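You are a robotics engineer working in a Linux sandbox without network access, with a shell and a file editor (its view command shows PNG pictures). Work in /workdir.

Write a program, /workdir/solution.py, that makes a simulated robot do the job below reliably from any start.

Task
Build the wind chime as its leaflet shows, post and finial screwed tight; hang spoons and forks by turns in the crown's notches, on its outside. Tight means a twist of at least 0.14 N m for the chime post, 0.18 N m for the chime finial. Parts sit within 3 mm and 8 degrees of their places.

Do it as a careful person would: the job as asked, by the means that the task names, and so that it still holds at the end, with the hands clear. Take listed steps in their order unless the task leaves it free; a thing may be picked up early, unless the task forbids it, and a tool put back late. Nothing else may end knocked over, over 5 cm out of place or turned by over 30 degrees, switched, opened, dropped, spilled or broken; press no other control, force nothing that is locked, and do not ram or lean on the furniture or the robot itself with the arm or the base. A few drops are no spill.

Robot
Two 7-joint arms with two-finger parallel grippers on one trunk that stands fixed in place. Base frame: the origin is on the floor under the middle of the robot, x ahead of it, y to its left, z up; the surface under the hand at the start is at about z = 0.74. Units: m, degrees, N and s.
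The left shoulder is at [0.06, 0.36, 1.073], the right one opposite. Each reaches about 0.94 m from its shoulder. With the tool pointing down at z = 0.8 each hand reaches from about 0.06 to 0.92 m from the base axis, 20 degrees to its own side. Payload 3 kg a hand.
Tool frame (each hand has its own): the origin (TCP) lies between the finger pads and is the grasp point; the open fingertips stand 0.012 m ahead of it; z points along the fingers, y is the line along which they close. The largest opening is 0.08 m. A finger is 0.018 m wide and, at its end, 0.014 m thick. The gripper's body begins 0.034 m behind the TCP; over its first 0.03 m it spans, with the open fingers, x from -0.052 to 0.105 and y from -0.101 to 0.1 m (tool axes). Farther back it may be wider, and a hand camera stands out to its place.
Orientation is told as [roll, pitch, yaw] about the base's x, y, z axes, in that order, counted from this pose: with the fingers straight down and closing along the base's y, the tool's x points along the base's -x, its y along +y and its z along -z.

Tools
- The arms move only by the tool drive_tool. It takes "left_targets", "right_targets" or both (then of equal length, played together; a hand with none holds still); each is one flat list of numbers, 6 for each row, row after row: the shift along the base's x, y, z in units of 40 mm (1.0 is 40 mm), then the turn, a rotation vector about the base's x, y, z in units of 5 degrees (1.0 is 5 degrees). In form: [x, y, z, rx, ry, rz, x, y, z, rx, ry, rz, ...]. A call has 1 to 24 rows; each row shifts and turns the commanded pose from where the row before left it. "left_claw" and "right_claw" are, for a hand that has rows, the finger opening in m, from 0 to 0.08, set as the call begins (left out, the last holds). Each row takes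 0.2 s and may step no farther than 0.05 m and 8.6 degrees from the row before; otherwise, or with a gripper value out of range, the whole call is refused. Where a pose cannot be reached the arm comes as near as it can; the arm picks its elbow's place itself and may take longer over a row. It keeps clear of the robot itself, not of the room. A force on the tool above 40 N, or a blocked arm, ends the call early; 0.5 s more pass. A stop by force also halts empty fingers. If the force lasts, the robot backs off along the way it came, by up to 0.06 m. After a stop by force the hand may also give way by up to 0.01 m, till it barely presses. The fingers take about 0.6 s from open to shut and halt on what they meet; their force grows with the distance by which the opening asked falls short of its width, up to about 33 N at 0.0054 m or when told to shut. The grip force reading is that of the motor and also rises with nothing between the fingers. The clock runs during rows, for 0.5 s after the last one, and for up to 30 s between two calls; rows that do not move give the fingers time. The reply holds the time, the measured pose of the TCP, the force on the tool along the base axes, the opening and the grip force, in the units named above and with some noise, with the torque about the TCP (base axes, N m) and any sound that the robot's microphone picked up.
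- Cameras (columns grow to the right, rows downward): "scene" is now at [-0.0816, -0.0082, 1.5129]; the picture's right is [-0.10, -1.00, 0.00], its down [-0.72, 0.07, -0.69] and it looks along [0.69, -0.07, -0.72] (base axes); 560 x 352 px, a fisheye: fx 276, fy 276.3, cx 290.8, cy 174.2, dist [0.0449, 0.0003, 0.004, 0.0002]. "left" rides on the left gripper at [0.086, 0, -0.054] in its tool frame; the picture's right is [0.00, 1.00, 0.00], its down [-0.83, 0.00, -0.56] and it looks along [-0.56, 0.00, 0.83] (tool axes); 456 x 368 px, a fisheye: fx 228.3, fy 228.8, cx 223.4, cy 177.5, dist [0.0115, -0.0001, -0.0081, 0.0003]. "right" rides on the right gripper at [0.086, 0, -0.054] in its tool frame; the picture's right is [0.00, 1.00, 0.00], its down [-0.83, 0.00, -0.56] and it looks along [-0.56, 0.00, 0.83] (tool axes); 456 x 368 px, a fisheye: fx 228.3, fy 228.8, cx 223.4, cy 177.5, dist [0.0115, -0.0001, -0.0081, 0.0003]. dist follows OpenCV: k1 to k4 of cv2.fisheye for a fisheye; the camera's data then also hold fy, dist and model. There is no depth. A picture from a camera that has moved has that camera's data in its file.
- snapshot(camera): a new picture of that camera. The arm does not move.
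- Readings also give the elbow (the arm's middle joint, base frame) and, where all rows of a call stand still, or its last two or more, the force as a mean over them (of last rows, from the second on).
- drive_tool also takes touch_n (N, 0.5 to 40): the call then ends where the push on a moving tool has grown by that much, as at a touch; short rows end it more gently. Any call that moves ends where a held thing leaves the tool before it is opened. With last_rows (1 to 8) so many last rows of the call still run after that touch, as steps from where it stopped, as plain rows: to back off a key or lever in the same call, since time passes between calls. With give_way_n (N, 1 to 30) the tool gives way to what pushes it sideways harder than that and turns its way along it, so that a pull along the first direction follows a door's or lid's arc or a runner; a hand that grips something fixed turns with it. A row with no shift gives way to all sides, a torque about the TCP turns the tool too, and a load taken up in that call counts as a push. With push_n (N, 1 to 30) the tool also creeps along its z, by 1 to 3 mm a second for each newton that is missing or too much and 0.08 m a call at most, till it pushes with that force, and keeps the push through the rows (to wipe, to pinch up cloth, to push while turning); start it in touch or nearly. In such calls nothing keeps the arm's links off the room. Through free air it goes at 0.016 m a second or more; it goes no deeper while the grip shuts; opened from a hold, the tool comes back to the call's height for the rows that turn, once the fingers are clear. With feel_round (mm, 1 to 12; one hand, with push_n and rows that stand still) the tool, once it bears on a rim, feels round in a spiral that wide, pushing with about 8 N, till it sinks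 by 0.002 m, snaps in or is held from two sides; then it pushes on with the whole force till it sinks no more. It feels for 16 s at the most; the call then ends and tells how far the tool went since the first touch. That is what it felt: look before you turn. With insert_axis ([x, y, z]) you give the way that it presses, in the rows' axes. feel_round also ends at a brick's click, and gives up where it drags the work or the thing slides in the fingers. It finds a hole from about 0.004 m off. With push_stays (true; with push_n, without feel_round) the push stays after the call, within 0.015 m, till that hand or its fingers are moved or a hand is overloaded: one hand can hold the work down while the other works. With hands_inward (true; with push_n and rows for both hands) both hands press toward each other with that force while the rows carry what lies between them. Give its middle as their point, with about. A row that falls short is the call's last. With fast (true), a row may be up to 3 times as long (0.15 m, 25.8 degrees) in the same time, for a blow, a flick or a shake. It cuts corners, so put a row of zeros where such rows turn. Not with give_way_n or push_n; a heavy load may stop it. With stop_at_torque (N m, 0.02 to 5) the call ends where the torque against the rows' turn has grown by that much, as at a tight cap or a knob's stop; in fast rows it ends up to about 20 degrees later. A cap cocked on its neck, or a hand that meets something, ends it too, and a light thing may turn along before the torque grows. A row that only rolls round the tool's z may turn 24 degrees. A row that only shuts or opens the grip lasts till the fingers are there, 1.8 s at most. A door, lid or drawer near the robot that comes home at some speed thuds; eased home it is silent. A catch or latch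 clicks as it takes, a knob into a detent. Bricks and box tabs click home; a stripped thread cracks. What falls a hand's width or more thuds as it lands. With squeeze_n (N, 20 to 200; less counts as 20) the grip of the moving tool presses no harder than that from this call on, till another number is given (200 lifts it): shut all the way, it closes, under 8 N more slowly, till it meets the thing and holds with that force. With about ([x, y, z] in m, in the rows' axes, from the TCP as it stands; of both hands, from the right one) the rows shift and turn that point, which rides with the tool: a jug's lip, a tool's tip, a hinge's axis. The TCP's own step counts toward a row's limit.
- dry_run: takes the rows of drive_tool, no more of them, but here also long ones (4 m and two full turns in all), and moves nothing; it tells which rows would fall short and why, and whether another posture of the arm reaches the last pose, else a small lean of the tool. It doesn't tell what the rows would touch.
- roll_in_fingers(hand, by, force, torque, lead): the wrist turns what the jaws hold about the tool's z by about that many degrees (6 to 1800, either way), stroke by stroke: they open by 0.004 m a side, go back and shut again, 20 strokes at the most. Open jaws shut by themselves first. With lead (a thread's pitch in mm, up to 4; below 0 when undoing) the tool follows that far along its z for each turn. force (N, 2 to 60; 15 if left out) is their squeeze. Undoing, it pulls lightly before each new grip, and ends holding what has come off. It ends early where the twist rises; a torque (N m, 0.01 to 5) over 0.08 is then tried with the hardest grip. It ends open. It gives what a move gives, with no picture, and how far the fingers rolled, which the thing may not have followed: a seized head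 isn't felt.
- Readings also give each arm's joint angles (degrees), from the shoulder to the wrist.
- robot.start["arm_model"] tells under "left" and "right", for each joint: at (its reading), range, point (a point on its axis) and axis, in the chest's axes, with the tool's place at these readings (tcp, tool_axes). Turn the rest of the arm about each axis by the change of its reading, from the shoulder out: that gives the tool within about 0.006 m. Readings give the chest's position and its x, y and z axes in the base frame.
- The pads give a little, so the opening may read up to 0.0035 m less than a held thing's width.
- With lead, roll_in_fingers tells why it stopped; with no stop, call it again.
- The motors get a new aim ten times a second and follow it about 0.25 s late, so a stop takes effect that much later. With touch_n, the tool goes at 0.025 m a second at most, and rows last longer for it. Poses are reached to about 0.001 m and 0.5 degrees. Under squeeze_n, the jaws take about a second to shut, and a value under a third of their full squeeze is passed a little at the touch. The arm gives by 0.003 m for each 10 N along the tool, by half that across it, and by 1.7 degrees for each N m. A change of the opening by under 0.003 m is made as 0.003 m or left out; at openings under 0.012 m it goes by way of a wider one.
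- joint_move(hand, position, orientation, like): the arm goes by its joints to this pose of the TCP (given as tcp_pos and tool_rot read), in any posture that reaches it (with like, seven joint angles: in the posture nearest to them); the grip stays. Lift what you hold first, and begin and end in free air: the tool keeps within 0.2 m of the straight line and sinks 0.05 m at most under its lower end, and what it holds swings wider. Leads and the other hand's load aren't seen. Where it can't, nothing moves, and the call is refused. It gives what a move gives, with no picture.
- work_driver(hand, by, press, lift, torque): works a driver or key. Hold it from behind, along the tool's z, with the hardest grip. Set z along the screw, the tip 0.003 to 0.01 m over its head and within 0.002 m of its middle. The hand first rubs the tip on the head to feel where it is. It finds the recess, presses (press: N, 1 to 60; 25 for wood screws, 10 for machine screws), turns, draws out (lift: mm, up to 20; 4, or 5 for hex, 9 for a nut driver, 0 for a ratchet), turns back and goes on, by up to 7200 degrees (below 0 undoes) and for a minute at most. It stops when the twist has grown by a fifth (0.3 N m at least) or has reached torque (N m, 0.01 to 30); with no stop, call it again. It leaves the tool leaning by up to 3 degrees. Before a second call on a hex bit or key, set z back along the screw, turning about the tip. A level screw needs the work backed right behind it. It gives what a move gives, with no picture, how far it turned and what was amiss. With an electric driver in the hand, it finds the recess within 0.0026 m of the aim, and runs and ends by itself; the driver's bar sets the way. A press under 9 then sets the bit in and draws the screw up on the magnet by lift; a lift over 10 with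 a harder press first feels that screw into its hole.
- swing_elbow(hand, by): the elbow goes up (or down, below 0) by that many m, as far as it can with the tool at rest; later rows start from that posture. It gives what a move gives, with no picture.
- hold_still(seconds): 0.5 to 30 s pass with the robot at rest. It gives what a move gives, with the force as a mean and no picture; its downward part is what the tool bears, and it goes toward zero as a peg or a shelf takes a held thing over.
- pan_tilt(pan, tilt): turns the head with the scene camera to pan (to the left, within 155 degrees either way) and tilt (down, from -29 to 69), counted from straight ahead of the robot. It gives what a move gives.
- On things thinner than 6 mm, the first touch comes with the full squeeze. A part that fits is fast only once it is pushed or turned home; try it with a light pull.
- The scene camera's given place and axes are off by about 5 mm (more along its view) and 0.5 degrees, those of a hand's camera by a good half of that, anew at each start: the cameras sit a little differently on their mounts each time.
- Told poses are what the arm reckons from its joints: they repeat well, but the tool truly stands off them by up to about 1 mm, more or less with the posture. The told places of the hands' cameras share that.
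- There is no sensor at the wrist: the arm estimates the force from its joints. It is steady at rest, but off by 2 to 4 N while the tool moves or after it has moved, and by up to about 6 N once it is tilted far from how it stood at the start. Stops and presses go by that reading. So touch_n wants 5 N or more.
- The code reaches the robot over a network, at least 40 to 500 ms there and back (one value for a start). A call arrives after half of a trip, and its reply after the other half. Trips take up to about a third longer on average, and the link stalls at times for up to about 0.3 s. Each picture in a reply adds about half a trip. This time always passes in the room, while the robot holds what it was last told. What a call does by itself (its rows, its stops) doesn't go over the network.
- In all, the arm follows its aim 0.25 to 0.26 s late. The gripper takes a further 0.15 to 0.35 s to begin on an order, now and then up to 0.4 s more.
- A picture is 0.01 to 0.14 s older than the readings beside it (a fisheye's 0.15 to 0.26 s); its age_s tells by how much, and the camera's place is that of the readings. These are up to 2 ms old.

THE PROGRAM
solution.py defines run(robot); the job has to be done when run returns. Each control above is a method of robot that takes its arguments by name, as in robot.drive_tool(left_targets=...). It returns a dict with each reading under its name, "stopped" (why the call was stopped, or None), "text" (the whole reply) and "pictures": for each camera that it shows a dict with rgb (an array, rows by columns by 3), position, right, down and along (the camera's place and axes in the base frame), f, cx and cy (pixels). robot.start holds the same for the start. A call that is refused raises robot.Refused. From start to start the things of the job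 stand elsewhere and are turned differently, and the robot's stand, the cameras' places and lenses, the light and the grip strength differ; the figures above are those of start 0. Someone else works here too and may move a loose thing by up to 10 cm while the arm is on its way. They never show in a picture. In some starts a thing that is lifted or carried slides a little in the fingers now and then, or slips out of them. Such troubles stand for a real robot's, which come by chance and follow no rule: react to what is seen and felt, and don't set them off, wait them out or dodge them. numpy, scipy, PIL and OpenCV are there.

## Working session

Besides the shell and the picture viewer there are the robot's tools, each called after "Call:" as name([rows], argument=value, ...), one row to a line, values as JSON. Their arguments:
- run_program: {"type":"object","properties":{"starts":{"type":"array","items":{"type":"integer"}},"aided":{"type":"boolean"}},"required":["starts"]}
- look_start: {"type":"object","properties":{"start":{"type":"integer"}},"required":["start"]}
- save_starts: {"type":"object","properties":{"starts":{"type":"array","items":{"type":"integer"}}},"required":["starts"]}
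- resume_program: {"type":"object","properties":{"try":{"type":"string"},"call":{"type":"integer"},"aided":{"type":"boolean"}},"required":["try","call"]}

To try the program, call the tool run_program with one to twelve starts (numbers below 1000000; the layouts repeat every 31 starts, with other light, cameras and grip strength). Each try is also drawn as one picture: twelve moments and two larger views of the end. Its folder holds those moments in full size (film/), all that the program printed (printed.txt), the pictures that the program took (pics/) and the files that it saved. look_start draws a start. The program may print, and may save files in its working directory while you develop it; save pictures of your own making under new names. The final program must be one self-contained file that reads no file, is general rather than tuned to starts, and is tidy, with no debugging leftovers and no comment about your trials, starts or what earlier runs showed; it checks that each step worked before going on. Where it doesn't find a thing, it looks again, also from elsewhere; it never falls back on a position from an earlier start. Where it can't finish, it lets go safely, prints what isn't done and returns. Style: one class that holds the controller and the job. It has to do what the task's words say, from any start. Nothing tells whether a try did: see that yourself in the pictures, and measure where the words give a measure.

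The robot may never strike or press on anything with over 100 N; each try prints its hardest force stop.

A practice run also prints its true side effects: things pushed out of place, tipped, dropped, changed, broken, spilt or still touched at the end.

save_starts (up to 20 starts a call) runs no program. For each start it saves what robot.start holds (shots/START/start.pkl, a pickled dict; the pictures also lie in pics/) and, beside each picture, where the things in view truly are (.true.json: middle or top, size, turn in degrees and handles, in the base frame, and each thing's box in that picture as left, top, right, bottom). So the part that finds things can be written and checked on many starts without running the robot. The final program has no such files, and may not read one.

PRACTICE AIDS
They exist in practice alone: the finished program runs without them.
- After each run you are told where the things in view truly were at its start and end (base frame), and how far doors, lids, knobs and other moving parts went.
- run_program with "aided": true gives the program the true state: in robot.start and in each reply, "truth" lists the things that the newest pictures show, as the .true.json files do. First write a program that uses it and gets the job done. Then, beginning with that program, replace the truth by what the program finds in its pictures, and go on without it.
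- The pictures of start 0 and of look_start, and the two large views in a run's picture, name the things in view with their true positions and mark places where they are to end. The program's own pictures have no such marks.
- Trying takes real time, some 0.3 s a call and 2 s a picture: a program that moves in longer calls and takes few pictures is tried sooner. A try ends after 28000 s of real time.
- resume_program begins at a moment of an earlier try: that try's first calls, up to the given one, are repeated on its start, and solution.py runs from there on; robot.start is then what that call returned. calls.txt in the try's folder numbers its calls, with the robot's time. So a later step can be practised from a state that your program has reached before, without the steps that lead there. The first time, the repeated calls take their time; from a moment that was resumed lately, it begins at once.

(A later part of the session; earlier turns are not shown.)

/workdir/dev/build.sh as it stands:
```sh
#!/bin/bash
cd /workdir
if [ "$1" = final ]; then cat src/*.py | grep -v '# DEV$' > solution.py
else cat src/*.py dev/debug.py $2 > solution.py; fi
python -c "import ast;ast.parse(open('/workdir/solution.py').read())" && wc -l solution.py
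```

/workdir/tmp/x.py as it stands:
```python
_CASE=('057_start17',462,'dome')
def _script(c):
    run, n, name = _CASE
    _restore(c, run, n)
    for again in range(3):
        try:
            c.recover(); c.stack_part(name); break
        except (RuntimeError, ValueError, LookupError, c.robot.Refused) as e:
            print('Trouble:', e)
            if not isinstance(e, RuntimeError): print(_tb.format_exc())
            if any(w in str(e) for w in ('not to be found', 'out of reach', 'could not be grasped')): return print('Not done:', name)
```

```bash
cd /workdir; sed -n 1,520p src/f_job.py
```

```text
    # ------------------------------------------------------------ taking hold and letting go

    def in_hand(self, hand):
        return carried(self.held[hand], *self.pose(hand))

    def note_held(self, hand, thing):
        """Keeps how a thing lies in the hand; the fingers have centred it."""
        tcp, tool = self.pose(hand)
        held = dict(without(thing, "fallen", "laid"), place=(thing["place"] - tcp) @ tool, axes=tool.T @ thing["axes"])
        held["axes"] = turn(np.cross(held["axes"][:, 2], (0, 1, 0)), -np.degrees(held["axes"][1, 2])) @ held["axes"]
        held["place"] = (grasp_point(thing) - tcp) @ tool * (1, 0, 1) - grasp_point(held) + held["place"]
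        self.held[hand] = held

    def holds(self, hand, thing):
        return self.width(hand) > EMPTY and abs(self.width(hand) + 0.001 - grip_of(thing)[1]) < 0.0035

    def check_grip(self, hand):
        """Notices when a held thing has left the fingers or has turned in them."""
        held = self.held.get(hand)
        if held is None or self.holds(hand, held):
            return
        self.reading = self.robot.hold_still(seconds=1.0)
        off_chime = "foot" in self.things and apart(self.pose(hand)[0], self.things["foot"]["place"]) > 0.03
        if self.width(hand) > EMPTY and off_chime:
            held["grip"] = grip_of(held)[0], self.width(hand) + 0.001
            raise RuntimeError(f"the {held['name']} has turned in the fingers")
        self.lost.append((hand, self.let_go(hand)))
        raise RuntimeError(f"the {held['name']} slipped out of the fingers")

    def let_go(self, hand):
        """Counts the held thing among the others again; gives its name."""
        thing = self.in_hand(hand)
        if thing.pop("views", None):
            self.doubtful.add("finial")
        del self.held[hand]
        self.things[thing["name"]] = without(thing, "grip")
        return thing["name"]

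    def release(self, hand):
        name = self.let_go(hand)
        self.fingers(hand, self.width(hand) + 0.014)
        return name

    def close_in(self, hand, name, plan):
        """Brings the open fingers round a thing, watching it; tells whether they got there."""
        self.study(name, hand)
        if self.askew(hand) > 35:
            self.park(hand)
        thing, views = self.things[name], []
        grip = plan(thing)
        if grip is None:
            return False
        self.hover(hand, grasp_point(thing) + grip[1] + 0.075 * UP, grip[0], 0.08)
        if "fallen" in thing:
            self.raise_elbow(hand)
        for rise in (0.03, 0, None):
            views.append(self.look(hand))
            thing = self.follow(views, thing)
            print("  close", name, thing["place"].round(4), thing["axes"][:, 2].round(3), round(thing["support"], 2))  # DEV
            if thing["support"] < (0.27 if "fallen" in thing else 0.35):
                break
            self.note(name, self.grounded(thing))
            place = grasp_point(self.things[name]) + grip[1]
            if rise is None:
                return self.settle(hand, place, pace=0.002)
            options = dict(pace=0.005, touch_n=10 if rise else 7) if rise == 0 or "fallen" in thing else {}
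            if not self.move(hand, place + rise * UP, grip[0], width=opening_for(thing), **options):
                break
        self.shift(hand, 0.04 * UP)
        return False

    def shut(self, hand, name):
        """Shuts the fingers; round a lying spoon or fork they first go down till they touch."""
        if name in SLOTS and self.pose(hand)[0][2] < TABLE + 0.03:
            self.shift(hand, -0.006 * UP, pace=0.0006, touch_n=5)
        self.fingers(hand, 0)

    def grasp(self, hand, name, plan):
        """Shuts the fingers on a thing; `plan` gives the grip for the thing as it was last seen."""
        for _ in range(3):
            if self.close_in(hand, name, plan):
                self.shut(hand, name)
                thing = self.things[name]
                if "fallen" in thing and 0.005 < self.width(hand) < 0.01:  # the handle narrows
                    thing = dict(thing, grip=(grip_of(thing)[0], self.width(hand) + 0.001))
                if self.holds(hand, thing):
                    del self.things[name]
                    self.note_held(hand, dict(thing, name=name))
                    return
                self.fingers(hand, opening_for(thing))
                self.shift(hand, 0.04 * UP)
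            self.search(hand, name)
        raise RuntimeError(f"the {name} could not be grasped")

    def check_held(self, hand, least=0.0):
        """Sees how the held thing has slid or pivoted in the fingers; a change under `least` does not count."""
        before, (tcp, tool) = self.in_hand(hand), self.pose(hand)
        thing = held_pose([self.look(hand)], before)
        print("  held", ((thing["place"] - before["place"]) * 1000).round(1), rotation_vector(thing["axes"] @ before["axes"].T).round(1), round(thing["support"], 2))  # DEV
        if thing["support"] > 0.35 and np.linalg.norm(thing["place"] - before["place"]) >= least:
            self.held[hand] = dict(thing, place=(thing["place"] - tcp) @ tool, axes=tool.T @ thing["axes"])

    def free_ground(self, plates=("board", "rack")):
        """A grid on the table, and how far from each place the cloth reaches that the plates leave bare."""
        grid = ground_grid((0.42, self.wall + 0.02), (0.96, 0.6), GRID) + TABLE * UP
        cloth, seen = colour_plan(self.views["left"] + self.views["right"], "cloth", grid)
        free = ndimage.binary_fill_holes(ndimage.median_filter(cloth > 0.3 * seen, 3))
        for place, radius in self.vacated:
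            free |= np.linalg.norm(grid - place, axis=-1) < radius
        for name in plates:
            free &= inside(self.things[name], grid) < 0
        return grid, ndimage.distance_transform_edt(np.pad(free, 1))[1:-1, 1:-1] * GRID

    def put_down(self, hand, chime):
        """Sets what a hand holds on a free patch away from the chime, fit to be taken up again."""
        held = self.held[hand]
        name, lean = held["name"], laying_lean(held, self.attitude(hand)[1])
        (grid, cloth), others = self.free_ground(), spatial.cKDTree(self.obstacles(["board"])[:, :2])
        ground = np.maximum(cloth, inside(self.things["board"], grid))
        spots = grid[::3, ::3].reshape(-1, 3)
        free = np.min([ground[::3, ::3].ravel(), others.query(spots[:, :2])[0],
                       np.linalg.norm(spots - chime, axis=1) / 2 - 0.06,
                       0.8 - np.linalg.norm((spots - self.shoulder[hand])[:, :2], axis=1)], axis=0)
        lowest = (surface(held) @ stance(0, lean).T)[:, 2].min()
        loose = [other for other in ("post", *STACK) if other not in self.built]

        def lies_well(laid):
            points = surface(laid)[:, :2]
            if others.query(points)[0].min() < 0.005:
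                return False
            if name in SLOTS:
                return (level_at(grid, ground, points).min() > 0.005
                        and self.piece_grip(name, dict(without(laid, "grip"), fallen=True)))
            if "grip" in laid or stands(laid):
                return True
            later = self.part_grip(laid, loose)
            return later and not self.bends_back("left", grasp_point(laid), stance(*later[0]))

        merit = np.minimum(free, 0.07) - 0.05 * np.linalg.norm(spots - self.pose(hand)[0], axis=1)
        for spot in spots[np.argsort(-merit)[:400:5]]:
            place = at_height(spot, self.floor(spot) - lowest + 0.002)
            options = [way for way in self.all_round(hand, place, [lean])[4::2]
                       if not self.bends_back(hand, place, stance(*way))
                       and lies_well(carried(held, place, stance(*way)))]
            grip = self.best_grip(hand, [place], hand_boxes(opening_for(held)), options)
            if grip:
                self.hover(hand, place + 0.14 * UP, grip[0])
                self.raise_elbow(hand)
                self.hover(hand, place + 0.03 * UP, grip[0])
                self.move(hand, place + 0.004 * UP, grip[0], pace=0.004, touch_n=8)
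                self.shift(hand, -0.008 * UP, pace=0.001, touch_n=5)
                if name in SLOTS:
                    self.shift(hand, 0.002 * UP)
                self.things[self.release(hand)]["laid"] = True
                if "grip" in held or name in SLOTS:
                    self.lost.append((hand, name))
                self.shift(hand, 0.04 * UP)
                return
        raise RuntimeError(f"there is no room to set down the {name}")

    def draw_out(self, hand):
        """Lifts a held thing a little and draws it out from under whatever is over it."""
        self.shift(hand, 0.012 * UP, pace=0.004)
        (tcp, tool), boxes, points = self.pose(hand), self.boxes(hand, self.width(hand)), self.obstacles()

        def merit(way):
            room = min(self.headroom(hand, boxes, tcp + way, tool, points),
                       *(self.room(hand, boxes, tcp + share * way, tool, points) for share in (0.3, 0.5, 0.75)))
            return min(room, 0.008) * self.reaches(hand, tcp + way + 0.1 * UP, tool) - 0.02 * np.linalg.norm(way)

        self.shift(hand, max((far * heading(a) for far in (0, 0.03, 0.06, 0.1) for a in range(0, 360, 20)), key=merit))

    def rail_grip(self, way):
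        """A grip of the right hand in which it can slide the rack by its rail."""
        rack = self.things["rack"]
        start = rack["place"] + rack["axes"] @ RAIL
        options = [(bearing(rack["axes"][:, 0]) + aside, lean) for aside in (-90, 90) for lean in (0, 8, -8)]
        return self.best_grip("right", [start, start + way], hand_boxes(0.02), options, ["rack", *self.racked])

    def sight_rack(self):
        """Fits the rack anew from above its rail; tells whether it is about where it was."""
        rack = relocate([self.look("right")], self.things["rack"], 4, 0.1, 0, 3, spins=(0, -5, 5))
        print("  rack", ((rack["place"] - self.things["rack"]["place"]) * 1000).round(1), round(bearing(rack["axes"][:, 0]), 1), round(rack["support"], 2))  # DEV
        if rack["support"] > 0.35:
            self.note("rack", rack)
        return rack["support"] > 0.35

    def slide_rack(self, place):
        """Slides the rack to a place, with all that hangs on it."""
        hand, rack = "right", self.things["rack"]
        grip = self.rail_grip(place - rack["place"])
        if grip is None:
            raise RuntimeError("the rack's rail is out of reach")
        for other in SIDE:
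            self.park(other)
        self.lost.append((hand, "rack"))
        self.hover(hand, rack["place"] + rack["axes"] @ RAIL + 0.07 * UP, grip[0], 0.08)
        if not self.sight_rack():
            raise RuntimeError("the rack is not where it was")
        rack = self.things["rack"]
        rail = rack["place"] + rack["axes"] @ RAIL
        self.move(hand, rail + 0.04 * UP, width=0.02)
        if not self.settle(hand, rail, pace=0.004, touch_n=7):
            raise RuntimeError("something is in the way of the rack's rail")
        self.fingers(hand, 0)
        self.shift(hand, at_height(place - rack["place"], 0), pace=0.004, touch_n=15)
        self.note("rack", dict(rack, place=rack["place"] + at_height(self.pose(hand)[0] - rail, 0)))
        self.fingers(hand, 0.02)
        self.shift(hand, 0.07 * UP)
        self.fingers(hand, 0.08)
        if self.sight_rack():
            self.lost.pop()
        self.find_lost()

    def clear_rack(self, name):
        """Slides the rack away from a thing that has fallen near it, if there is room; tells whether it did."""
        rack, points, (grid, cloth) = self.things["rack"], surface(self.things[name]), self.free_ground(["board"])
        ways = [far * heading(a) for far in (0.11, 0.08, 0.05) for a in range(-150, -29, 10)]
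        ways = [way for way in ways if level_at(grid, cloth, surface(rack) + way).min() > 0.005]
        for way in sorted(ways, key=lambda way: inside(rack, points - way).mean()):
            if -0.15 < inside(rack, points).mean() > inside(rack, points - way).mean() + 0.02 and self.rail_grip(way):
                self.rack_home = rack["place"]
                self.misses[name] = 0
                self.lost.append(("right" if name in SLOTS else "left", name))
                self.slide_rack(rack["place"] + way)
                return True
        return False

    def return_rack(self):
        """Slides the rack back if it has been slid aside."""
        for _ in range(3):
            if self.rack_home is None or apart(self.things["rack"]["place"], self.rack_home) < 0.012:
                self.rack_home = None
                return
            self.slide_rack(self.rack_home)
        raise RuntimeError("the rack does not go back")

    def pinch_ways(self, name):
        """The ways in which either hand can get its fingers round a fallen thing: hand, grip, opening, pose."""
        thing, hands = self.things[name], sorted(SIDE, reverse=name in SLOTS)
        for hand, (grip, opening, yaws) in itertools.product(hands, pinches(thing)):
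            place = grasp_point(dict(thing, grip=grip))
            place[2] = max(place[2], self.floor(place) + 0.0055)
            options = list(itertools.product(yaws, range(-42, 25, 6)))
            way = self.best_grip(hand, [place], hand_boxes(opening), options, [name], True)
            if way:
                yield hand, grip, opening, place + way[1], way[0]

    def fetch(self, name, chime):
        """Pinches a fallen thing that is hemmed in and lays it on a free patch; after a miss it tries another way."""
        ways = list(itertools.islice(self.pinch_ways(name), self.misses[name] + 1))
        if len(ways) <= self.misses[name] and self.rack_home is None and self.clear_rack(name):
            return
        if not ways:
            self.lost.append(("right" if name in SLOTS else "left", name))
            raise RuntimeError(f"the {name} is out of reach")
        hand, grip, opening, place, attitude = ways[-1]
        print("  pinch", hand, grip, opening, place, attitude)  # DEV
        out = -stance(*attitude)[:, 2]
        self.misses[name] += 1
        for other in SIDE:
            self.park(other)
        self.lost.append((hand, name))
        self.hover(hand, place + 0.14 * out, attitude, opening)
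        self.move(hand, place + 0.14 * out)
        self.raise_elbow(hand)
        self.move(hand, place + 0.03 * out, pace=0.02)
        self.settle(hand, place, pace=0.004, touch_n=7)
        self.shut(hand, name)
        if self.width(hand) < EMPTY:
            raise RuntimeError(f"the {hand} hand misses the {name}")
        self.lost.pop()
        self.note_held(hand, dict(self.things.pop(name), name=name, grip=(grip[0], self.width(hand) + 0.001)))
        self.draw_out(hand)
        self.put_down(hand, chime)
        self.misses[name] = 0
        self.park(hand)
        self.find_lost()

    def part_grip(self, thing, ignore, leans=(0,)):
        """A grip of the left hand in which a standing, tipped or lying part can be held upright."""
        options = self.all_round("left", thing["place"], leans)
        if thing["kind"] == "crown":
            options = [(yaw + wrap(bearing(thing["axes"][:, 0]) + 22.5 - yaw, 45), lean) for yaw, lean in options]
        if not stands(thing):
            toward, tilt = bearing(thing["axes"][:, 2]), np.degrees(np.arccos(thing["axes"][2, 2]))
            options = [(toward + 180 * k, max(lean - tilt * (-1) ** k, -46))
                       for k in range(-2, 3) for lean in (leans if tilt < 45 else [44])
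                       if -56 < lean - tilt * (-1) ** k < 40]
        return self.best_grip("left", [grasp_point(thing)], hand_boxes(opening_for(thing)), options, ignore)

    def aside_grip(self, thing, ignore):
        """A grip of the left hand in which a part can be set down again, standing or lying level."""
        options = self.all_round("left", thing["place"], (0, 10, 20))
        if not stands(thing):
            droop = -np.degrees(np.arcsin(thing["axes"][2, 2]))
            options = [(bearing(thing["axes"][:, 2]) + 180 * k, lean) for k in range(-2, 3)
                       for lean in range(-36, 25, 6) if -40 < lean + droop * (-1) ** k < 18]
        return self.best_grip("left", [grasp_point(thing)], hand_boxes(opening_for(thing)), options, ignore)

    def make_room(self, name, plan, chime):
        """Lays aside another part if that is in the way of a grip; tells whether the grip can be had."""
        self.study(name)
        thing = self.things[name]
        if plan(thing, [name]):
            return True
        for other in reversed(STACK):
            if other not in self.built and plan(thing, [name, other]):
                self.lay_aside(other, chime)
                return True
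        return False

    def rim_grip(self, thing):
        """A grip of the right hand on the rim of an overturned part; notes with the part where that is."""
        for grip, yaws in rim_grips(thing):
            held, options = dict(thing, grip=grip), itertools.product(yaws, (0, 12, -12, 24, -24))
            way = self.best_grip("right", [grasp_point(held)], hand_boxes(opening_for(held)), options, [thing["kind"]])
            if way:
                thing["grip"] = grip
                return way
        return None

    def turn_over(self, name, chime):
        """Lifts an overturned part by its rim with the right hand; the left takes its hub and sets it down upright."""
        self.park("left")
        self.grasp("right", name, self.rim_grip)
        self.draw_out("right")
        slant = righting_lean(self.held["right"])
        lean = (abs(slant) - 22) / 2
        self.travel("right", MEETING + 0.05 * UP, (ACROSS, lean) if slant > 0 else (ACROSS - 180, -lean))
        self.hand_over("right", "left", (ACROSS - 180, lean))
        self.park("right")
        self.put_down("left", chime)

    def lay_aside(self, name, chime):
        self.study(name)
        if self.rim_grip(self.things[name]):
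            return self.turn_over(name, chime)
        if overturned(self.things[name]) or not self.aside_grip(self.things[name], [name]):
            return self.fetch(name, chime)
        self.grasp("left", name, lambda thing: self.aside_grip(thing, [name]))
        self.shift("left", 0.03 * UP)
        self.put_down("left", chime)

    # ------------------------------------------------------------ the foot

    def spot_margins(self):
        """Places on the table, and by what margin the foot could be pulled to each and built on there."""
        (grid, free), rack = self.free_ground(), self.things["rack"]
        free = free - 0.07
        way = level_at(grid, free, np.linspace(self.things["foot"]["place"], grid, 12)[2:]).min(0)
        left, right = (np.linalg.norm((grid - self.shoulder[hand])[..., :2], axis=-1) for hand in SIDE)
        beside_rack = np.linalg.norm(grid - rack["place"] - rack["axes"] @ (-0.04, 0.195, 0), axis=-1)
        margins = [2 * free, 6 * way, 0.775 - left, 0.69 - right,
                   (beside_rack - 0.08) / 2, (-inside(rack, grid) - 0.09) / 2]
        return grid.reshape(-1, 3), np.min(margins, axis=0).ravel()

    def slide_foot(self, spot):
        """Pulls the foot by its stud toward a spot, if it can be with a finger behind the stud."""
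        def plan(foot):
            start = grasp_point(foot)
            way = (at_height(spot, start[2]) - start) * (1 if across else min(1, 0.05 / apart(spot, start)))
            options = self.all_round(hand, start, (0, 10, 20, 26))
            options = [o for o in options if not across or abs(wrap(o[0] - bearing(way) - 90, 180)) < 16]
            places = np.linspace(start, start + way, 4)
            return self.best_grip(hand, places, hand_boxes(opening_for(foot)), options, ["foot"])

        for across, hand in itertools.product((True, False), ("right", "left")):
            if plan(self.things["foot"]):
                if not self.study_foot(hand):
                    return
                self.grasp(hand, "foot", plan)
                way = at_height(spot - self.in_hand(hand)["place"], 0)
                self.shift(hand, 0.002 * UP)
                self.shift(hand, way * (1 if across else min(1, 0.05 / np.linalg.norm(way))), pace=0.008)
                self.release(hand)
                self.shift(hand, 0.07 * UP, pace=0.03)
                self.things["foot"] = new_thing("foot", at_height(self.things["foot"]["place"], TABLE))
                if not self.chime_in_place(self.look(hand)):
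                    self.search(hand, "foot")
                self.park(hand)
                return
        raise RuntimeError("the foot's stud is out of reach")

    def chime_in_place(self, view):
        """Tells whether the foot is within a centimetre of where it was, and follows it if it has shifted."""
        before = self.things["foot"]
        foot = dict(before, behind=[self.things[name] for name in self.built if name in STACK])
        foot = relocate([view], foot, 3, 0.1, count=37)
        print("  chime", ((foot["place"] - before["place"]) * 1000).round(1), round(foot["support"], 2))  # DEV
        if foot["support"] > 0.35 and apart(foot["place"], before["place"]) > 0.0025:
            self.note("foot", dict(before, place=at_height(foot["place"], before["place"][2])))
        return foot["support"] > 0.35

    def study_foot(self, hand):
        """Calibrates a hand's camera closely on the foot, unless that is done; looks for a foot that has gone."""
        if hand in self.studied:
            return True
        foot, views = self.things["foot"]["place"], []
        for wound, lean, back in ((-70, 0, 0), (0, 0, 0), (70, 0, 0), (0, 30, 0.05)):
            yaw = self.outward(hand, foot) + wound
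            self.hover(hand, foot + 0.085 * UP - back * heading(yaw), (yaw, lean), 0.08)
            views.append(self.look(hand))
        if self.calibrate(hand, views, ["foot"]):
            self.studied.append(hand)
        else:
            self.search(hand, "foot")
            self.park(hand)
        return hand in self.studied

    def clear_way(self, spot):
        """Lays aside what is in the foot's way to a spot, and the finial if it would lie under the chime."""
        way = np.linspace(self.things["foot"]["place"], spot, 12)[:, :2]
        for name in STACK:
            points = surface(self.things[name])[:, None, :2]
            crowded = name == "finial" and apart(self.things[name]["place"], spot) < 0.18
            if crowded or np.linalg.norm(points - way, axis=-1).min() < 0.074:
                if self.make_room(name, self.aside_grip, spot):
                    self.lay_aside(name, spot)
                self.park("left")

    def place_foot(self):
        """Brings the foot to where both hands can work all round it."""
        for _ in range(10):
            foot = self.things["foot"]["place"]
            spots, merit = self.spot_margins()
            spot = spots[merit.argmax()]
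            print("spot", spot, merit.max().round(3), apart(spot, self.shoulder["right"]))  # DEV
            if merit[np.linalg.norm(spots - foot, axis=1).argmin()] < min(merit.max() - 0.012, 0.01):
                self.clear_way(spot)
                self.slide_foot(spot)
                continue
            for hand in ("right", "left"):
                self.study_foot(hand)
                self.park(hand)
            if len(self.studied) == 2 and apart(foot, self.things["foot"]["place"]) < 0.01:
                return self.clear_way(self.things["foot"]["place"])
        raise RuntimeError("the foot does not stay where it can be built on")

    # ------------------------------------------------------------ threading

    def take_part(self, name, height):
        """Lifts a part with the left hand so that it can be held upright at a height over the foot."""
        foot = self.things["foot"]["place"]
        over = foot + (height + 0.025 + GRIPS[name.split()[0]][0] * MM) * UP
        yaw = self.outward("left", over)
        leans = [lean for lean in (0, 8, 16, 24, 28) if self.reaches("left", over, stance(yaw, lean))]

        def plan(thing, ignore=(name,)):
            return self.part_grip(thing, ignore, leans)

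        if "left" not in self.held:
            for _ in range(3):
                if self.make_room(name, plan, foot):
                    break
                self.make_room(name, self.aside_grip, foot)
                self.lay_aside(name, foot)
            self.grasp("left", name, plan)
            part, (tcp, tool) = self.in_hand("left"), self.pose("left")
            if name in ("post", "tube") and stands(part):
                self.things.setdefault("peg of the " + name, new_thing("peg", part["place"]))
            elif name == "post":
                heel = part["place"] - 0.012 * UP
                self.move("left", heel, self.upright(self.attitude("left")[0]), (heel - tcp) @ tool)
            self.shift("left", 0.03 * (part["axes"][:, 2] if name in MARKS else UP))
        yaw -= 45 * (self.upright(yaw)[1] > 35)
        self.carry_near("left", self.upright(yaw))
        self.check_held("left")
        return yaw

    def carry_near(self, hand, attitude):
        """Carries the held thing toward the chime as low as it can, so that it would not fall far."""
        tcp, foot = self.pose(hand)[0], self.things["foot"]["place"]
        self.hover(hand, tcp + max(apart(tcp, foot) - 0.19, 0) * heading(bearing(foot - tcp)), attitude)

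    def upright(self, yaw):
        """The attitude at which the part in the left hand stands upright."""
        return yaw, righting_lean(self.held["left"])

    def sight_tip(self, yaw, height, length):
        """Looks at the stud or the post's tip from two sides, past the next part in the hand."""
        attitude, held = self.upright(yaw), self.held["left"]
        tool = stance(*attitude)

        def hidden(tcp):
            shaft = np.linspace(point_of(foot, height), point_of(foot, height - length / 2), 8)
            return hidden_by(carried(held, tcp, tool), shaft, tcp + tool @ self.mount["left"][0]).sum()

        for _ in range(3):
            foot, views = self.things["foot"], []
            shape = dict(profile=lathe((3.7, (height - length) / MM), (3.7, height / MM))) if length else foot["shape"]
            for side in (1, -1):
                offsets = MM * np.multiply([(0, 55, 25), (-40, 55, 25), (30, 55, 25), (-20, 105, 0)], (1, side, 1))
                places = point_of(foot, height) - tool @ held["place"] + offsets @ turn(UP, yaw).T
                self.hover("left", min(places, key=hidden), attitude)
                views.append(dict(self.look("left"), behind=[self.in_hand("left")] * bool(length)))
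            tip = refit(views, relocate(views, dict(foot, shape=shape), 2.5, 0.7, count=37), 1, 0.7, reaches=(1.5, 1.5))
            print("  tip", tip["place"].round(4), round(tip["support"], 2))  # DEV
            if tip["support"] > 0.35:
                self.note("foot", dict(foot, place=at_height(tip["place"], foot["place"][2])))
                self.check_held("left", 0.0015)
                return point_of(self.things["foot"], height)
            self.search("left", "foot")
        raise RuntimeError("the chime is not to be seen")

    def peck(self, tip, attitude, level, offsets):
        """Lowers the held part's bore past an edge at a level under the tip, trying places round about."""
        held, axes = self.held["left"], turn(UP, attitude[0])
        for way in offsets:
            aim = tip + axes @ way + (0.0045 - level) * UP
            self.settle("left", aim, None if level or way.any() else attitude, held["place"], pace=0.006)
            self.shift("left", -0.011 * UP, pace=0.001, touch_n=5)
            reached = self.in_hand("left")["place"]
            print("  peck", level, (way[:2] * 1000).round(1), ((reached - tip) @ axes * 1000).round(1), self.reading["left_wrist_force"], bool(self.reading["stopped"]))  # DEV
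            depth = tip[2] - level - reached[2]
            if depth > 0.0043:
                return at_height(reached, tip[2])
            if depth < -0.0025 and not level:  # the part hangs lower in the fingers than it seemed
                held["place"] = held["place"] + (depth + 0.0015) * UP @ self.pose("left")[1]
```

```bash
cd /workdir; cat src/e_robot.py
```

```text
# ---------------------------------------------------------------- the controller

SIDE = {"left": 1, "right": -1}
SURVEY = {"left": [(0.50, 0.33, 1.02, 0, 0), (0.50, 0.10, 1.0, 0, 0), (0.62, 0.2, 1.04, 0, -25)],
          "right": [(0.48, -0.4, 1.0, 0, 0), (0.64, -0.36, 1.04, 0, -25), (0.48, -0.2, 1.0, 0, 0)]}
# Where the hands pass a spoon or fork to each other, and the heading from the right hand to the left.
MEETING, ACROSS = np.array([0.55, -0.08, 1.1]), 100
EMPTY = 0.0008  # the opening under which shut fingers hold nothing
WORK_AREA = (0.48, -0.6), (0.97, 0.55)
HOMES = {"board": ((0.55, -0.1), (0.95, 0.5)), "rack": ((0.55, -0.6), (0.95, -0.1))}
# What each hand has to find, what it first takes its bearings from, and its turned views as (yaw, y).
LOOKOUT = {"left": (["board", "crown", "foot", "tube", "disc", "bead 1", "bead 2", "post", "dome", "finial"],
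                    ["board", "crown", "foot", "tube"], [(-60, 0.34), (60, 0.05)]),
           "right": (["rack"], ["foot", "rack"], [(60, -0.37), (-60, -0.12)])}


class WindChime:
    def __init__(self, robot):
        self.robot = robot
        self.reading = robot.start
        self.shoulder, self.mount, self.cloth, self.views = {}, {}, {}, {}
        for hand in SIDE:
            picture, (tcp, tool) = robot.start["pictures"][hand], self.pose(hand)
            axes = np.array([picture[key] for key in ("right", "down", "along")]) @ tool
            self.mount[hand] = [(picture["position"] - tcp) @ tool, Rotation.from_matrix(axes).as_matrix()]
            self.shoulder[hand] = np.add(robot.start["chest position"], robot.start["arm_model"][hand]["point"][1])
        self.things = {}  # by name, in the base frame
        self.held = {}  # by hand, in the tool frame
        self.built = []  # the names of what sits on the foot
        self.racked = set(SLOTS)  # the names of what hangs in the rack
        self.lost = []  # the hands and names of what has slipped and is yet to be found
        self.rack_home = None  # where the rack belongs, while it is slid aside
        self.vacated = []  # places and radii where the first pictures show things that may be moved
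        self.misses = collections.Counter()  # by name, how often a fallen thing was reached for in vain
        self.notches = {}  # for each spoon and fork, the yaw at which the right hand hooks it on
        self.doubtful = {"finial"}  # the names of parts that may rest in any way
        self.studied = []  # the hands whose cameras are closely calibrated
        self.wall = min(self.pose("right")[0][1] - 0.11, -0.53)  # how far to the right the room is known to be free

    # ------------------------------------------------------------ moving

    def pose(self, hand):
        tool = Rotation.from_euler("xyz", self.reading[hand + "_tool_rot"], degrees=True).as_matrix()
        return np.array(self.reading[hand + "_tcp_pos"]), tool @ FINGERS_DOWN

    def outward(self, hand, place):
        return bearing(place - self.shoulder[hand])

    def attitude(self, hand):
        """The hand's yaw, counted on as far as its wrist is wound, and its lean."""
        tcp, tool = self.pose(hand)
        forearm, bend, wrist = self.reading[hand + "_joint angles"][4:]
        wound = self.outward(hand, tcp) + SIDE[hand] * (wrist + forearm * np.cos(np.radians(bend)))
        yaw = wound + wrap(bearing(tool[:, 1]) - 90 - wound)
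        return np.array([yaw, np.degrees(np.arctan2(tool[:, 2] @ heading(yaw), -tool[2, 2]))])

    def width(self, hand):
        return self.reading[hand + "_width"]

    def drive(self, hand, rows, width=None, **options):
        """Plays rows of shifts (m) and turns (degrees); tells whether they ran to their end without a touch."""
        goal = self.pose(hand)[0] + np.sum(rows, axis=0)[:3]
        rows = np.array(rows) / [0.04, 0.04, 0.04, 5, 5, 5]
        if width is not None and hand not in self.held:
            options[hand + "_claw"] = width
        for first in range(0, len(rows), 24):
            options[hand + "_targets"] = rows[first:first + 24].ravel().tolist()
            self.reading = self.robot.drive_tool(**options)
            self.check_grip(hand)
            if "leant on" in self.reading["text"]:
                raise RuntimeError(f"the {hand} arm touches something")
            if "asked" in (self.reading["stopped"] or ""):
                return False
            if self.reading["stopped"]:
                raise RuntimeError(f"the {hand} hand met something")
        if np.linalg.norm(self.pose(hand)[0] - goal) > 0.012:
            raise RuntimeError(f"the {hand} arm fell short")
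        return True

    def shift(self, hand, by, pace=0.01, **options):
        count = int(np.linalg.norm(by) / pace) + 1
        return self.drive(hand, [[*np.divide(by, count), 0, 0, 0]] * count + [[0] * 6], **options)

    def move(self, hand, place, attitude=None, point=np.zeros(3), pace=0.04, spin=7.0, **options):
        """Takes a point of the tool straight to a place while the hand turns to a yaw and lean."""
        (tcp, tool), first = self.pose(hand), self.attitude(hand)
        last = first if attitude is None else np.array(attitude, float)
        slant, start = rotation_vector(tool @ stance(*first).T), tcp + tool @ point
        degrees = np.linalg.norm(last - first) + np.linalg.norm(slant)
        if hand in self.held:
            pace, spin = min(pace, 0.012), min(spin, 4)
        count = int(max(np.linalg.norm(place - start) / pace, degrees / spin)) + 1
        rows = []
        for share in np.linspace(0, 1, count + 1)[1:]:
            next_tool = turn(slant, 1 - share) @ stance(*(first + share * (last - first)))
            next_tcp = start + share * (place - start) - next_tool @ point
            rows.append([*(next_tcp - tcp), *rotation_vector(next_tool @ tool.T)])
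            tcp, tool = next_tcp, next_tool
        return self.drive(hand, rows + [[0] * 6], **options)

    def settle(self, hand, place, attitude=None, point=np.zeros(3), **options):
        """Like move, and then takes out what the arm fell short."""
        if not self.move(hand, place, attitude, point, **options):
            return False
        for _ in range(3):
            tcp, tool = self.pose(hand)
            miss = place - tcp - tool @ point
            if np.hypot(np.linalg.norm(miss[:2]), miss[2] / 2) < 0.4 * MM:
                break
            self.shift(hand, 0.7 * miss)
        return np.linalg.norm(miss) < 3 * MM

    def fingers(self, hand, width):
        self.drive(hand, [[0] * 6] * 5, width)

    def twist(self, hand):
        """Waits a moment; gives the torque on the tool about the vertical."""
        self.reading = self.robot.hold_still(seconds=1.0)
        return self.reading[hand + "_ft_torque"][2]

    # ------------------------------------------------------------ keeping clear

    def reaches(self, hand, place, tool, stretch=0.0):
        return np.linalg.norm(forearm(self.shoulder[hand], place, tool)[0] - self.shoulder[hand]) < 0.703 + stretch

    def wrist_bend(self, hand, place, tool):
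        """The sine of the wrist's bend toward the robot, or 1 if it bends aside; it stops at about -0.55."""
        along = forearm(self.shoulder[hand], place, tool)[1]
        side = heading(self.outward(hand, place) + 90)
        return np.cross(along, tool[:, 2]) @ side if abs(tool[:, 2] @ side) < 0.26 else 1.0

    def bends_back(self, hand, place, tool):
        """Tells whether the wrist is straight or bent back; turning there would wind the forearm to its stop."""
        return self.wrist_bend(hand, place, tool) < 0.2

    def floor(self, points, margin=0.001):
        """The height of the table, the board or the rack's base under points."""
        return TABLE + sum(height * (inside(self.things[name], points) > -margin)
                           for name, height in (("board", 0.008), ("rack", 0.01)) if name in self.things)

    def obstacles(self, ignore=()):
        clouds = [surface(thing) - 0.003 * UP * (name == "board")
                  for name, thing in self.things.items() if name not in ignore]
        return np.vstack(clouds + [np.zeros((1, 3))])

    def boxes(self, hand, width):
        boxes = hand_boxes(width)
        if hand in self.held:
            points = surface(self.held[hand])
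            slices = [points[points[:, 0] // 0.025 == k] for k in np.unique(points[:, 0] // 0.025)]
            boxes = np.vstack([boxes, [np.stack([part.min(0), part.max(0)], 1) for part in slices]])
        return boxes

    def off_wall(self, hand, boxes, tcp, tool):
        balls = forearm_balls(self.shoulder[hand], tcp, tool)
        return min(corners(boxes, tcp, tool)[:, 1].min(), balls[:, 1].min() - 0.05) - self.wall

    def room(self, hand, boxes, tcp, tool, points):
        """How far the hand and the forearm stay from the wall and the points."""
        ends, balls = corners(boxes, tcp, tool), forearm_balls(self.shoulder[hand], tcp, tool)
        if (ends[:, 2] < self.floor(ends, 0.004) + 0.0005).any():
            return 0.0
        return min(gap(boxes, tcp, tool, points), self.off_wall(hand, boxes, tcp, tool) + 0.011,
                   spatial.distance.cdist(balls, points[points[:, 2] > 0.8]).min(initial=1) - 0.062)

    def headroom(self, hand, boxes, tcp, tool, points):
        """The least room on the way straight up."""
        return min(self.room(hand, boxes, tcp + rise * UP, tool, points) for rise in np.arange(0, 0.25, 0.02))

    def best_grip(self, hand, places, boxes, options, ignore=(), aslant=False):
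        """Of the (yaw, lean) options, the one with most room at the places and above them, or else behind the tool.

        Gives it with a small shift of the grasp point that keeps the fingers off the floor and off edges.
        """
        points, best = self.obstacles(ignore), (-1, None)
        for (yaw, lean), back in itertools.product(options, (0, 0.003, -0.003)):
            tool, wound = stance(yaw, lean), yaw - self.outward(hand, places[0])
            ends = corners(boxes, places[0] - back * heading(yaw), tool)
            rise = max((self.floor(ends, 0.004) + 0.0015 - ends[:, 2]).max(), 0)
            offset = rise * UP - back * heading(yaw)
            cost = 1e-5 * abs(wound) + 1e-4 * abs(lean) + abs(back) + rise
            cost += 0.004 * self.bends_back(hand, places[0], tool)
            too_high = rise > places[0][2] - ends[::len(boxes), 2].min() - 0.0025
            if too_high or not -115 < -SIDE[hand] * wound < 205 or 0.014 - cost < best[0]:
                continue
            out, stretch, least_bend = (-tool[:, 2], 0.008, 0.2) if aslant else (UP, 0, -0.5)
            passed = [place + h * out for place in places for h in (0, 0.08)]
            if all(self.reaches(hand, place, tool, stretch) and self.wrist_bend(hand, place, tool) > least_bend
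                   for place in passed):
                room = min(self.room(hand, boxes, place + offset + h * out, tool, points)
                           for place in places for h in (0, 0.02, 0.05, 0.09, 0.14))
                if room > 0.003 and min(room, 0.014) - cost > best[0]:
                    best = min(room, 0.014) - cost, ((yaw, lean), offset)
        return best[1]

    def all_round(self, hand, place, leans):
        return [(self.outward(hand, place) + SIDE[hand] * a, lean) for a in range(-190, 101, 10) for lean in leans]

    def ceiling(self, hand, way):
        """How high the hand gets over a waypoint (place and attitude); 0 if it is out of reach."""
        return next((z for z in np.arange(1.35, 0.75, -0.01)
                     if self.reaches(hand, at_height(way, z), stance(*way[3:]))), 0)

    def at_ease(self, hand, way):
        """Tells whether the arm can pass a waypoint with its elbow and wrist bent."""
        pose = way[:3], stance(*way[3:])
        return self.reaches(hand, *pose, 0.012) and not self.bends_back(hand, *pose)

    def route(self, hand, place, attitude, width):
        """Waypoints that lead from above the hand to above a pose, over or round all things."""
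        tcp = self.pose(hand)[0]
        first, last = np.r_[tcp, self.attitude(hand)], np.r_[place, attitude]
        boxes, points = self.boxes(hand, max(self.width(hand), width or 0)), self.obstacles()
        detours = [[first + share * (last - first) + np.r_[far * heading(bearing(place - tcp) + aside), 0, 0]]
                   for far in (0.08, 0.18) for aside in range(0, 360, 45) for share in (0.5, 0.9, 0.1)]
        detours.sort(key=lambda via: apart(via[0], first) + apart(via[0], last))

        def awkward_start(way):
            return apart(way, tcp) < 0.08 and not self.at_ease(hand, way)

        for margin, via in itertools.product((0.015, 0.004), [[]] + detours):
            ways = np.array([first, *via, last])
            lowest, highest = ways[:, 2].copy(), np.array([self.ceiling(hand, way) for way in ways])
            if not highest[1:-1].all():
                continue
            for level in np.arange(lowest.max(), max(highest.max(), lowest.max()) + 0.01, 0.015):
                ways[:, 2] = np.maximum(np.minimum(level, highest), lowest)
                path = np.vstack([np.linspace(a, b, int(np.abs((b - a) / (0.02, 0.02, 0.02, 8, 8)).max()) + 2)
                                  for a, b in zip(ways, ways[1:])])
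                under_way = itertools.dropwhile(awkward_start, path)
                if (all(self.room(hand, boxes, way[:3], stance(*way[3:]), points) > margin for way in path)
                        and all(self.at_ease(hand, way) for way in under_way)):
                    return list(ways)
        raise RuntimeError(f"the {hand} hand finds no free way")

    def travel(self, hand, place, attitude, width=None):
        """Goes to a pose over and round all things."""
        for way in self.route(hand, place, attitude, width) + [np.r_[place, attitude]]:
            if np.any(np.abs(way - np.r_[self.pose(hand)[0], self.attitude(hand)]) > [0.002, 0.002, 0.002, 1, 1]):
                self.move(hand, way[:3], way[3:], width=width)

    def hover(self, hand, place, attitude, width=None):
        """Goes as near to a pose as it is free and within reach."""
        boxes, points, tool = self.boxes(hand, width or self.width(hand)), self.obstacles(), stance(*attitude)
        place = np.array(place, float)
        for _ in range(100):
            if self.off_wall(hand, boxes, place, tool) < 0.005:
                place[1] += 0.005
            elif not self.reaches(hand, place, tool):
                place -= 0.01 * heading(self.outward(hand, place))
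            elif self.room(hand, boxes, place, tool, points) < 0.015:
                place += 0.01 * UP
            else:
                break
        self.travel(hand, place, attitude, width)

    def askew(self, hand):
        """How far the upper arm or the forearm is twisted; that grows as the hand goes round."""
        angles = np.abs(self.reading[hand + "_joint angles"])
        return max(angles[2], angles[4] - 30)

    def raise_elbow(self, hand):
        """Brings the elbow back over the arm if it has swung aside, so that the forearm is where it is reckoned."""
        if self.askew(hand) > 25:
            self.reading = self.robot.swing_elbow(hand=hand, by=0.1)

    def park(self, hand):
        """Takes an empty hand out of the way; it goes the last bit by its joints, to get the elbow over the arm."""
        side = SIDE[hand]
        places = [[0.42, max(0.45 * side, self.wall + 0.13), 1.05]]
        if hand in self.held or np.linalg.norm(self.pose(hand)[0] - places[0]) < 0.02:
            return
        try:
            self.travel(hand, np.array([0.5, 0.34 * side, 1.07]), (0, 0))
        except RuntimeError:
            if self.pose(hand)[0][2] < 1.06:
                raise
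        if self.askew(hand) > 50:
            places.insert(0, [0.5, 0.3 * side, 1.15])
            self.move(hand, np.array(places[0]))
        for place in places:
            wound = -side * self.outward(hand, place)
            self.reading = self.robot.joint_move(hand=hand, position=place, orientation=[0, 0, 0],
                                                 like=[wound, -30, 0, 150, 0, 60, wound])

    # ------------------------------------------------------------ seeing

    def look(self, hand):
        picture = self.robot.snapshot(camera=hand)["pictures"][hand]
        return make_view(picture, *self.pose(hand), self.width(hand), self.mount[hand], self.cloth.get(hand))

    def overview(self, hand):
        self.park(hand)
        views = []
        for x, y, z, yaw, lean in SURVEY[hand]:
            self.hover(hand, (x, y, z), (yaw, lean))
            views.append(self.look(hand))
        self.cloth.setdefault(hand, np.median([view["cloth"] for view in views], axis=0))
        return views

    def look_round(self, hand, place):
        """Three views of what lies under a place, from round about it."""
        views = []
        for wound in (-130, -40, 50):
            yaw = self.outward(hand, place) + SIDE[hand] * wound
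            self.hover(hand, place + 0.02 * heading(yaw), (yaw, 0), 0.08)
            views.append(self.look(hand))
        return views

    def note(self, name, thing):
        """Keeps a thing's place, and with it that of whatever stands on it."""
        if name == "foot":
            for other in self.built:
                self.things[other]["place"] = self.things[other]["place"] + thing["place"] - self.things[name]["place"]
        if name == "rack":
            for other in self.racked:
                self.things[other] = in_rack(thing, other)
        self.things[name] = thing

    def guesses(self, views, kind, low, high, fallen):
        """How and where between two corners a thing may rest, and how well the colours speak for that."""
        shape = SHAPES[kind]
        if shape["colour"] == "wood":
            for place, yaw, score in oblong_candidates(views, shape, low, high, 5):
                yield new_thing(kind, place, yaw), score
            return
        for place, score in round_candidates(views, shape, low, high, 5):
            if not fallen or min(apart(place, shoulder) for shoulder in self.shoulder.values()) < 0.89:
                for guess in upright_guesses(kind, at_height(place, self.floor(place)))[:1 if fallen else None]:
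                    yield guess, score
        if fallen and "half" in shape:
            for place, yaw, score in oblong_candidates(views, shape, np.maximum(low, (0, -0.3)), high, 3):
                for toward in (yaw, yaw + 180):
                    yield tipped(new_thing(kind, place), toward, 92 if kind == "post" else 90, self.floor(place)), score

    def identify(self, views, name, low, high, fallen=False, least=0.55):
        """Looks for a thing between two corners, where no other is known; tells whether it is there."""
        kind, best = name.split()[0], (least, None)
        others = [thing for other, thing in self.things.items()
                  if other != name and "rings" in thing["shape"] and "rings" in SHAPES[kind]
                  and (not fallen or thing["shape"]["colour"] == SHAPES[kind]["colour"]
                       or other == "foot" and kind in ("post", "finial"))]
        for guess, score in self.guesses(views, kind, low, high, fallen):
            if any(apart(surface(guess).mean(0), thing["place"]) < radius_of(thing) + 0.008 for thing in others):
                continue
            if kind == "finial":
                thing = finial_pose(views, guess, guess["place"][2], True)
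            elif fallen and kind in MARKS:
                thing = resting_pose(views, guess, guess["place"][2])
            else:
                thing = relocate(views, guess, 5, 1.5, *looseness(guess), count=7 if "wires" in guess["shape"] else 19)
            if kind in ("post", "tube"):
                axis = np.linspace(point_of(thing, 0.01), point_of(thing, 2 * thing["shape"]["half"][0] - 0.01), 20)
                total, seen = colour_plan(views, thing["shape"]["colour"], axis[None])
                score = total.sum() / (seen.sum() + 5) - 0.3 * (not stands(thing))
            merit = thing["support"] + 0.5 * score
            print("   cand", name, guess["place"].round(3), round(float(score), 2), round(thing["support"], 2), thing["axes"][:, 2].round(2))  # DEV
            if merit > best[0]:
                best = merit, thing
        if best[1]:
            self.note(name, best[1])
        return best[1] is not None

    def search(self, hand, name):
        """Finds a thing anew: first round where it was, then all over the table."""
        if name in self.racked:
            name = "rack"
        if name in SLOTS:
            return self.find_fallen(name)
        if name.split()[0] in TILTS:
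            self.doubtful.add(name)
        if name in self.things:
            middle, views = self.things[name]["place"], []
            yaw = self.outward(hand, middle)
            for aside in (-0.06, 0.06):
                self.hover(hand, at_height(middle, 1.0) - 0.06 * heading(yaw) + aside * heading(yaw + 90), (yaw, 0))
                views.append(self.look(hand))
            least = {"finial": 0.4, "post": 0.6, "rack": 0.6, "board": 0.6}.get(name, 0.8)
            if self.identify(views, name, middle[:2] - 0.14, middle[:2] + 0.14, True, least):
                return
        for eye in sorted(SIDE, key=lambda other: other != hand):
            if eye != hand:
                self.park(hand)
            found = self.identify(self.overview(eye), name, *WORK_AREA, True)
            if eye != hand:
                self.park(eye)
            if found:
                return
        raise RuntimeError(f"the {name} is not to be found")

    def fallen_pieces(self, views, name, middle, reach):
        """How a spoon or fork may have come to rest within some reach of a place, the likeliest first."""
        kind = name.split()[0]
        grid = ground_grid(middle[:2] - reach - 0.07, middle[:2] + reach + 0.07, 0.003)
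        grid[..., 2] = self.floor(grid) + 0.005
        found = streak_candidates(views, grid, 4)
        for place, yaw, _ in oblong_candidates(views, SHAPES[kind], middle[:2] - reach, middle[:2] + reach, 3):
            if all(apart(place, other) > 0.01 or abs(wrap(yaw - along, 180)) > 5 for other, along in found):
                found.append((place, yaw))
        guesses = list(leaning_guesses(kind, self.things["rack"]))
        for place, yaw in found:
            guesses += lying_guesses(kind, at_height(place, self.floor(place)), yaw)
        guesses = [guess for guess in guesses if apart(middle_of(guess), middle) < 1.5 * reach
                   and min(apart(middle_of(guess), shoulder) for shoulder in self.shoulder.values()) < 0.87]
        return fallen_poses(views, guesses, self.obstacles([name]))

    def find_fallen(self, name):
        """Finds a spoon or fork that hangs nowhere: first round where it was, then all over the table."""
        middle = at_height(middle_of(self.things[name]), TABLE)
        best = self.things[name] = dict(toppled(name.split()[0], middle, 0, 90, 0), merit=0.7)
        for reach in (0.2, 0.5):
            views = self.look_round("right", at_height(middle, 0.97)) if reach < 0.5 else self.overview("right")
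            for guess in self.fallen_pieces(views, name, middle, reach):
                print("  guess", middle_of(guess), round(guess["merit"], 2), attitude_along(guess))  # DEV
                if best["merit"] < min(guess["merit"] + 0.2, 0.95):
                    self.things[name] = guess
                    close = self.look_round("right", middle_of(guess) + 0.09 * UP)
                    pieces = self.fallen_pieces(close, name, middle_of(guess), 0.04)
                    best = self.things[name] = max([best, *pieces], key=lambda piece: piece["merit"])
                    print("  fallen", [(middle_of(piece), round(piece["merit"], 2), attitude_along(piece)) for piece in pieces[:1]])  # DEV
            if best["merit"] > 0.7:
                return
        raise RuntimeError(f"the {name} is not to be found")

    def study(self, name, hand="left"):
        """Sees from three sides, close by, how a part rests, if that is in doubt."""
        for _ in range(3):
            if name not in self.doubtful:
                return
            thing = self.things[name]
            middle = point_of(thing, KNURL) if name == "finial" else middle_of(thing)
            views = self.look_round(hand, middle + (0.045 if thing["kind"] in ("finial", "bead") else 0.07) * UP)
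            floors = np.unique(self.floor(middle + np.array([0.006 * heading(a) for a in range(0, 360, 45)])))
            thing = max((resting_pose(views, thing, floor) for floor in floors), key=lambda other: other["support"])
            print("  study", name, thing["place"], round(bearing(thing["axes"][:, 2])), round(np.degrees(np.arccos(thing["axes"][2, 2]))), round(thing["support"], 2))  # DEV
            if thing["support"] > 0.4:
                self.things[name] = thing
                self.doubtful.remove(name)
            else:
                self.search(hand, name)

    def follow(self, views, thing):
        """Fits a loose thing anew as the hand comes nearer; its support tells whether it is still there."""
        if "views" in thing:
            there = overlap([colour_window(views[-1], "brass", point_of(thing, KNURL))], thing) ** 1.3
            return dict(finial_pose(thing["views"] + views, thing, thing["floor"], False), support=there)
        if len(views) == 1:
            return relocate(views, thing, 3, 0.7, *looseness(thing))
        return relocate(views, thing, 2, 0.7, *looseness(thing), count=7, lifts=(0, -2.5, 2.5))

    def grounded(self, thing):
        """A thing as it was seen, but no lower than the table or the board lets it be."""
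        points = surface(thing)
        return dict(thing, place=thing["place"] + max(np.min(self.floor(points)) - points[:, 2].min(), 0) * UP)

    def calibrate(self, hand, views, names):
        """Finds how the hand's camera truly sits, from things seen with the hand turned variously."""
        names, mount = [name for name in names if name in self.things], list(self.mount[hand])
        things = [dict(self.things[name]) for name in names]
        for name, thing in zip(names, things):
            thing["place"] = at_height(thing["place"], TABLE if name == "rack" else self.floor(thing["place"]))
            thing["slack"] = slack_of(6, 0.3, 0, looseness(thing)[1])
        fit(views, things, (6, 5, 4, 3, 3, 2, 2, 1.5), mount)
        print("mount", hand, (mount[0] * 1000).round(2), [round(t["support"], 2) for t in things], things[0]["place"])  # DEV
        if max((thing["support"] for thing in things), default=0) < 0.5:
            return False
        self.mount[hand] = mount
        for name, thing in zip(names, things):
            self.note(name, thing)
        return True

    def find_wall(self, views):
        """Takes the wall to stand where the cloth ends on the right."""
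        grid = ground_grid((0.58, -0.9), (0.95, -0.3), 0.005) + TABLE * UP
        cloth, seen = colour_plan(views, "cloth", grid)
        self.wall = min(grid[0, np.cumsum(0.5 - cloth.sum(0) / (seen.sum(0) + 1)).argmax() + 1, 1], -0.53)
        print("wall", self.wall)  # DEV

    def survey(self):
        """Finds all things of the job."""
        for hand in SIDE:
            self.move(hand, at_height(self.pose(hand)[0], 1.08), width=0.08)
        self.park("right")
        for hand, (names, marks, extra) in LOOKOUT.items():
            views = self.views[hand] = self.overview(hand)
            for name in marks:
                if name not in self.things:
                    self.identify(views, name, *HOMES.get(name, WORK_AREA))
            for yaw, y in extra:
                self.hover(hand, (0.66, y, 1.04), (yaw, 0))
                views.append(self.look(hand))
            self.calibrate(hand, views, marks[hand == "left":])
            for name in names:
                if name not in self.things or name == "board":
                    if not self.identify(views, name, *HOMES.get(name, WORK_AREA)):
                        self.search(hand, name)
            if hand == "right":
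                self.find_wall(views)
            self.park(hand)
        self.vacated = [(self.things["foot"]["place"], 0.078), (self.things["finial"]["place"], 0.04)]
```

```bash
cd /workdir; cat dev/m10.sh dev/sh.sh; cat dev/x10.py 2>/dev/null | head -60; ls tmp/*.pkl
```

```text
#!/bin/bash
cd /workdir; (echo "_CASE=$1"; cat dev/x10.py) > tmp/x.py; dev/build.sh dev tmp/x.py
#!/bin/bash
grep -v '^      \.\|view \|cand\|>>\|park\|rests\|back_off\|rim_grip\|look_round' /workdir/runs/$1/log.txt | sed 's/np.float64//g; s/  */ /g; s/^ //' | cut -c1-${3:-84} | head -${2:-50}
def _script(c):
    run, n, name = _CASE
    _restore(c, run, n)
    for again in range(3):
        try:
            c.recover(); c.stack_part(name); break
        except (RuntimeError, ValueError, LookupError, c.robot.Refused) as e:
            print('Trouble:', e)
            if not isinstance(e, RuntimeError): print(_tb.format_exc())
            if any(w in str(e) for w in ('not to be found', 'out of reach', 'could not be grasped')): return print('Not done:', name)
tmp/close.pkl
tmp/close0.pkl
tmp/close1.pkl
tmp/crown_tri.pkl
tmp/drops.pkl
tmp/drops2.pkl
tmp/drops3.pkl
tmp/falls.pkl
tmp/first.pkl
tmp/ims0.pkl
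tmp/ims1.pkl
tmp/new_mounts0.pkl
tmp/new_mounts1.pkl
tmp/st118.pkl
tmp/st122.pkl
tmp/true_mounts.pkl
```

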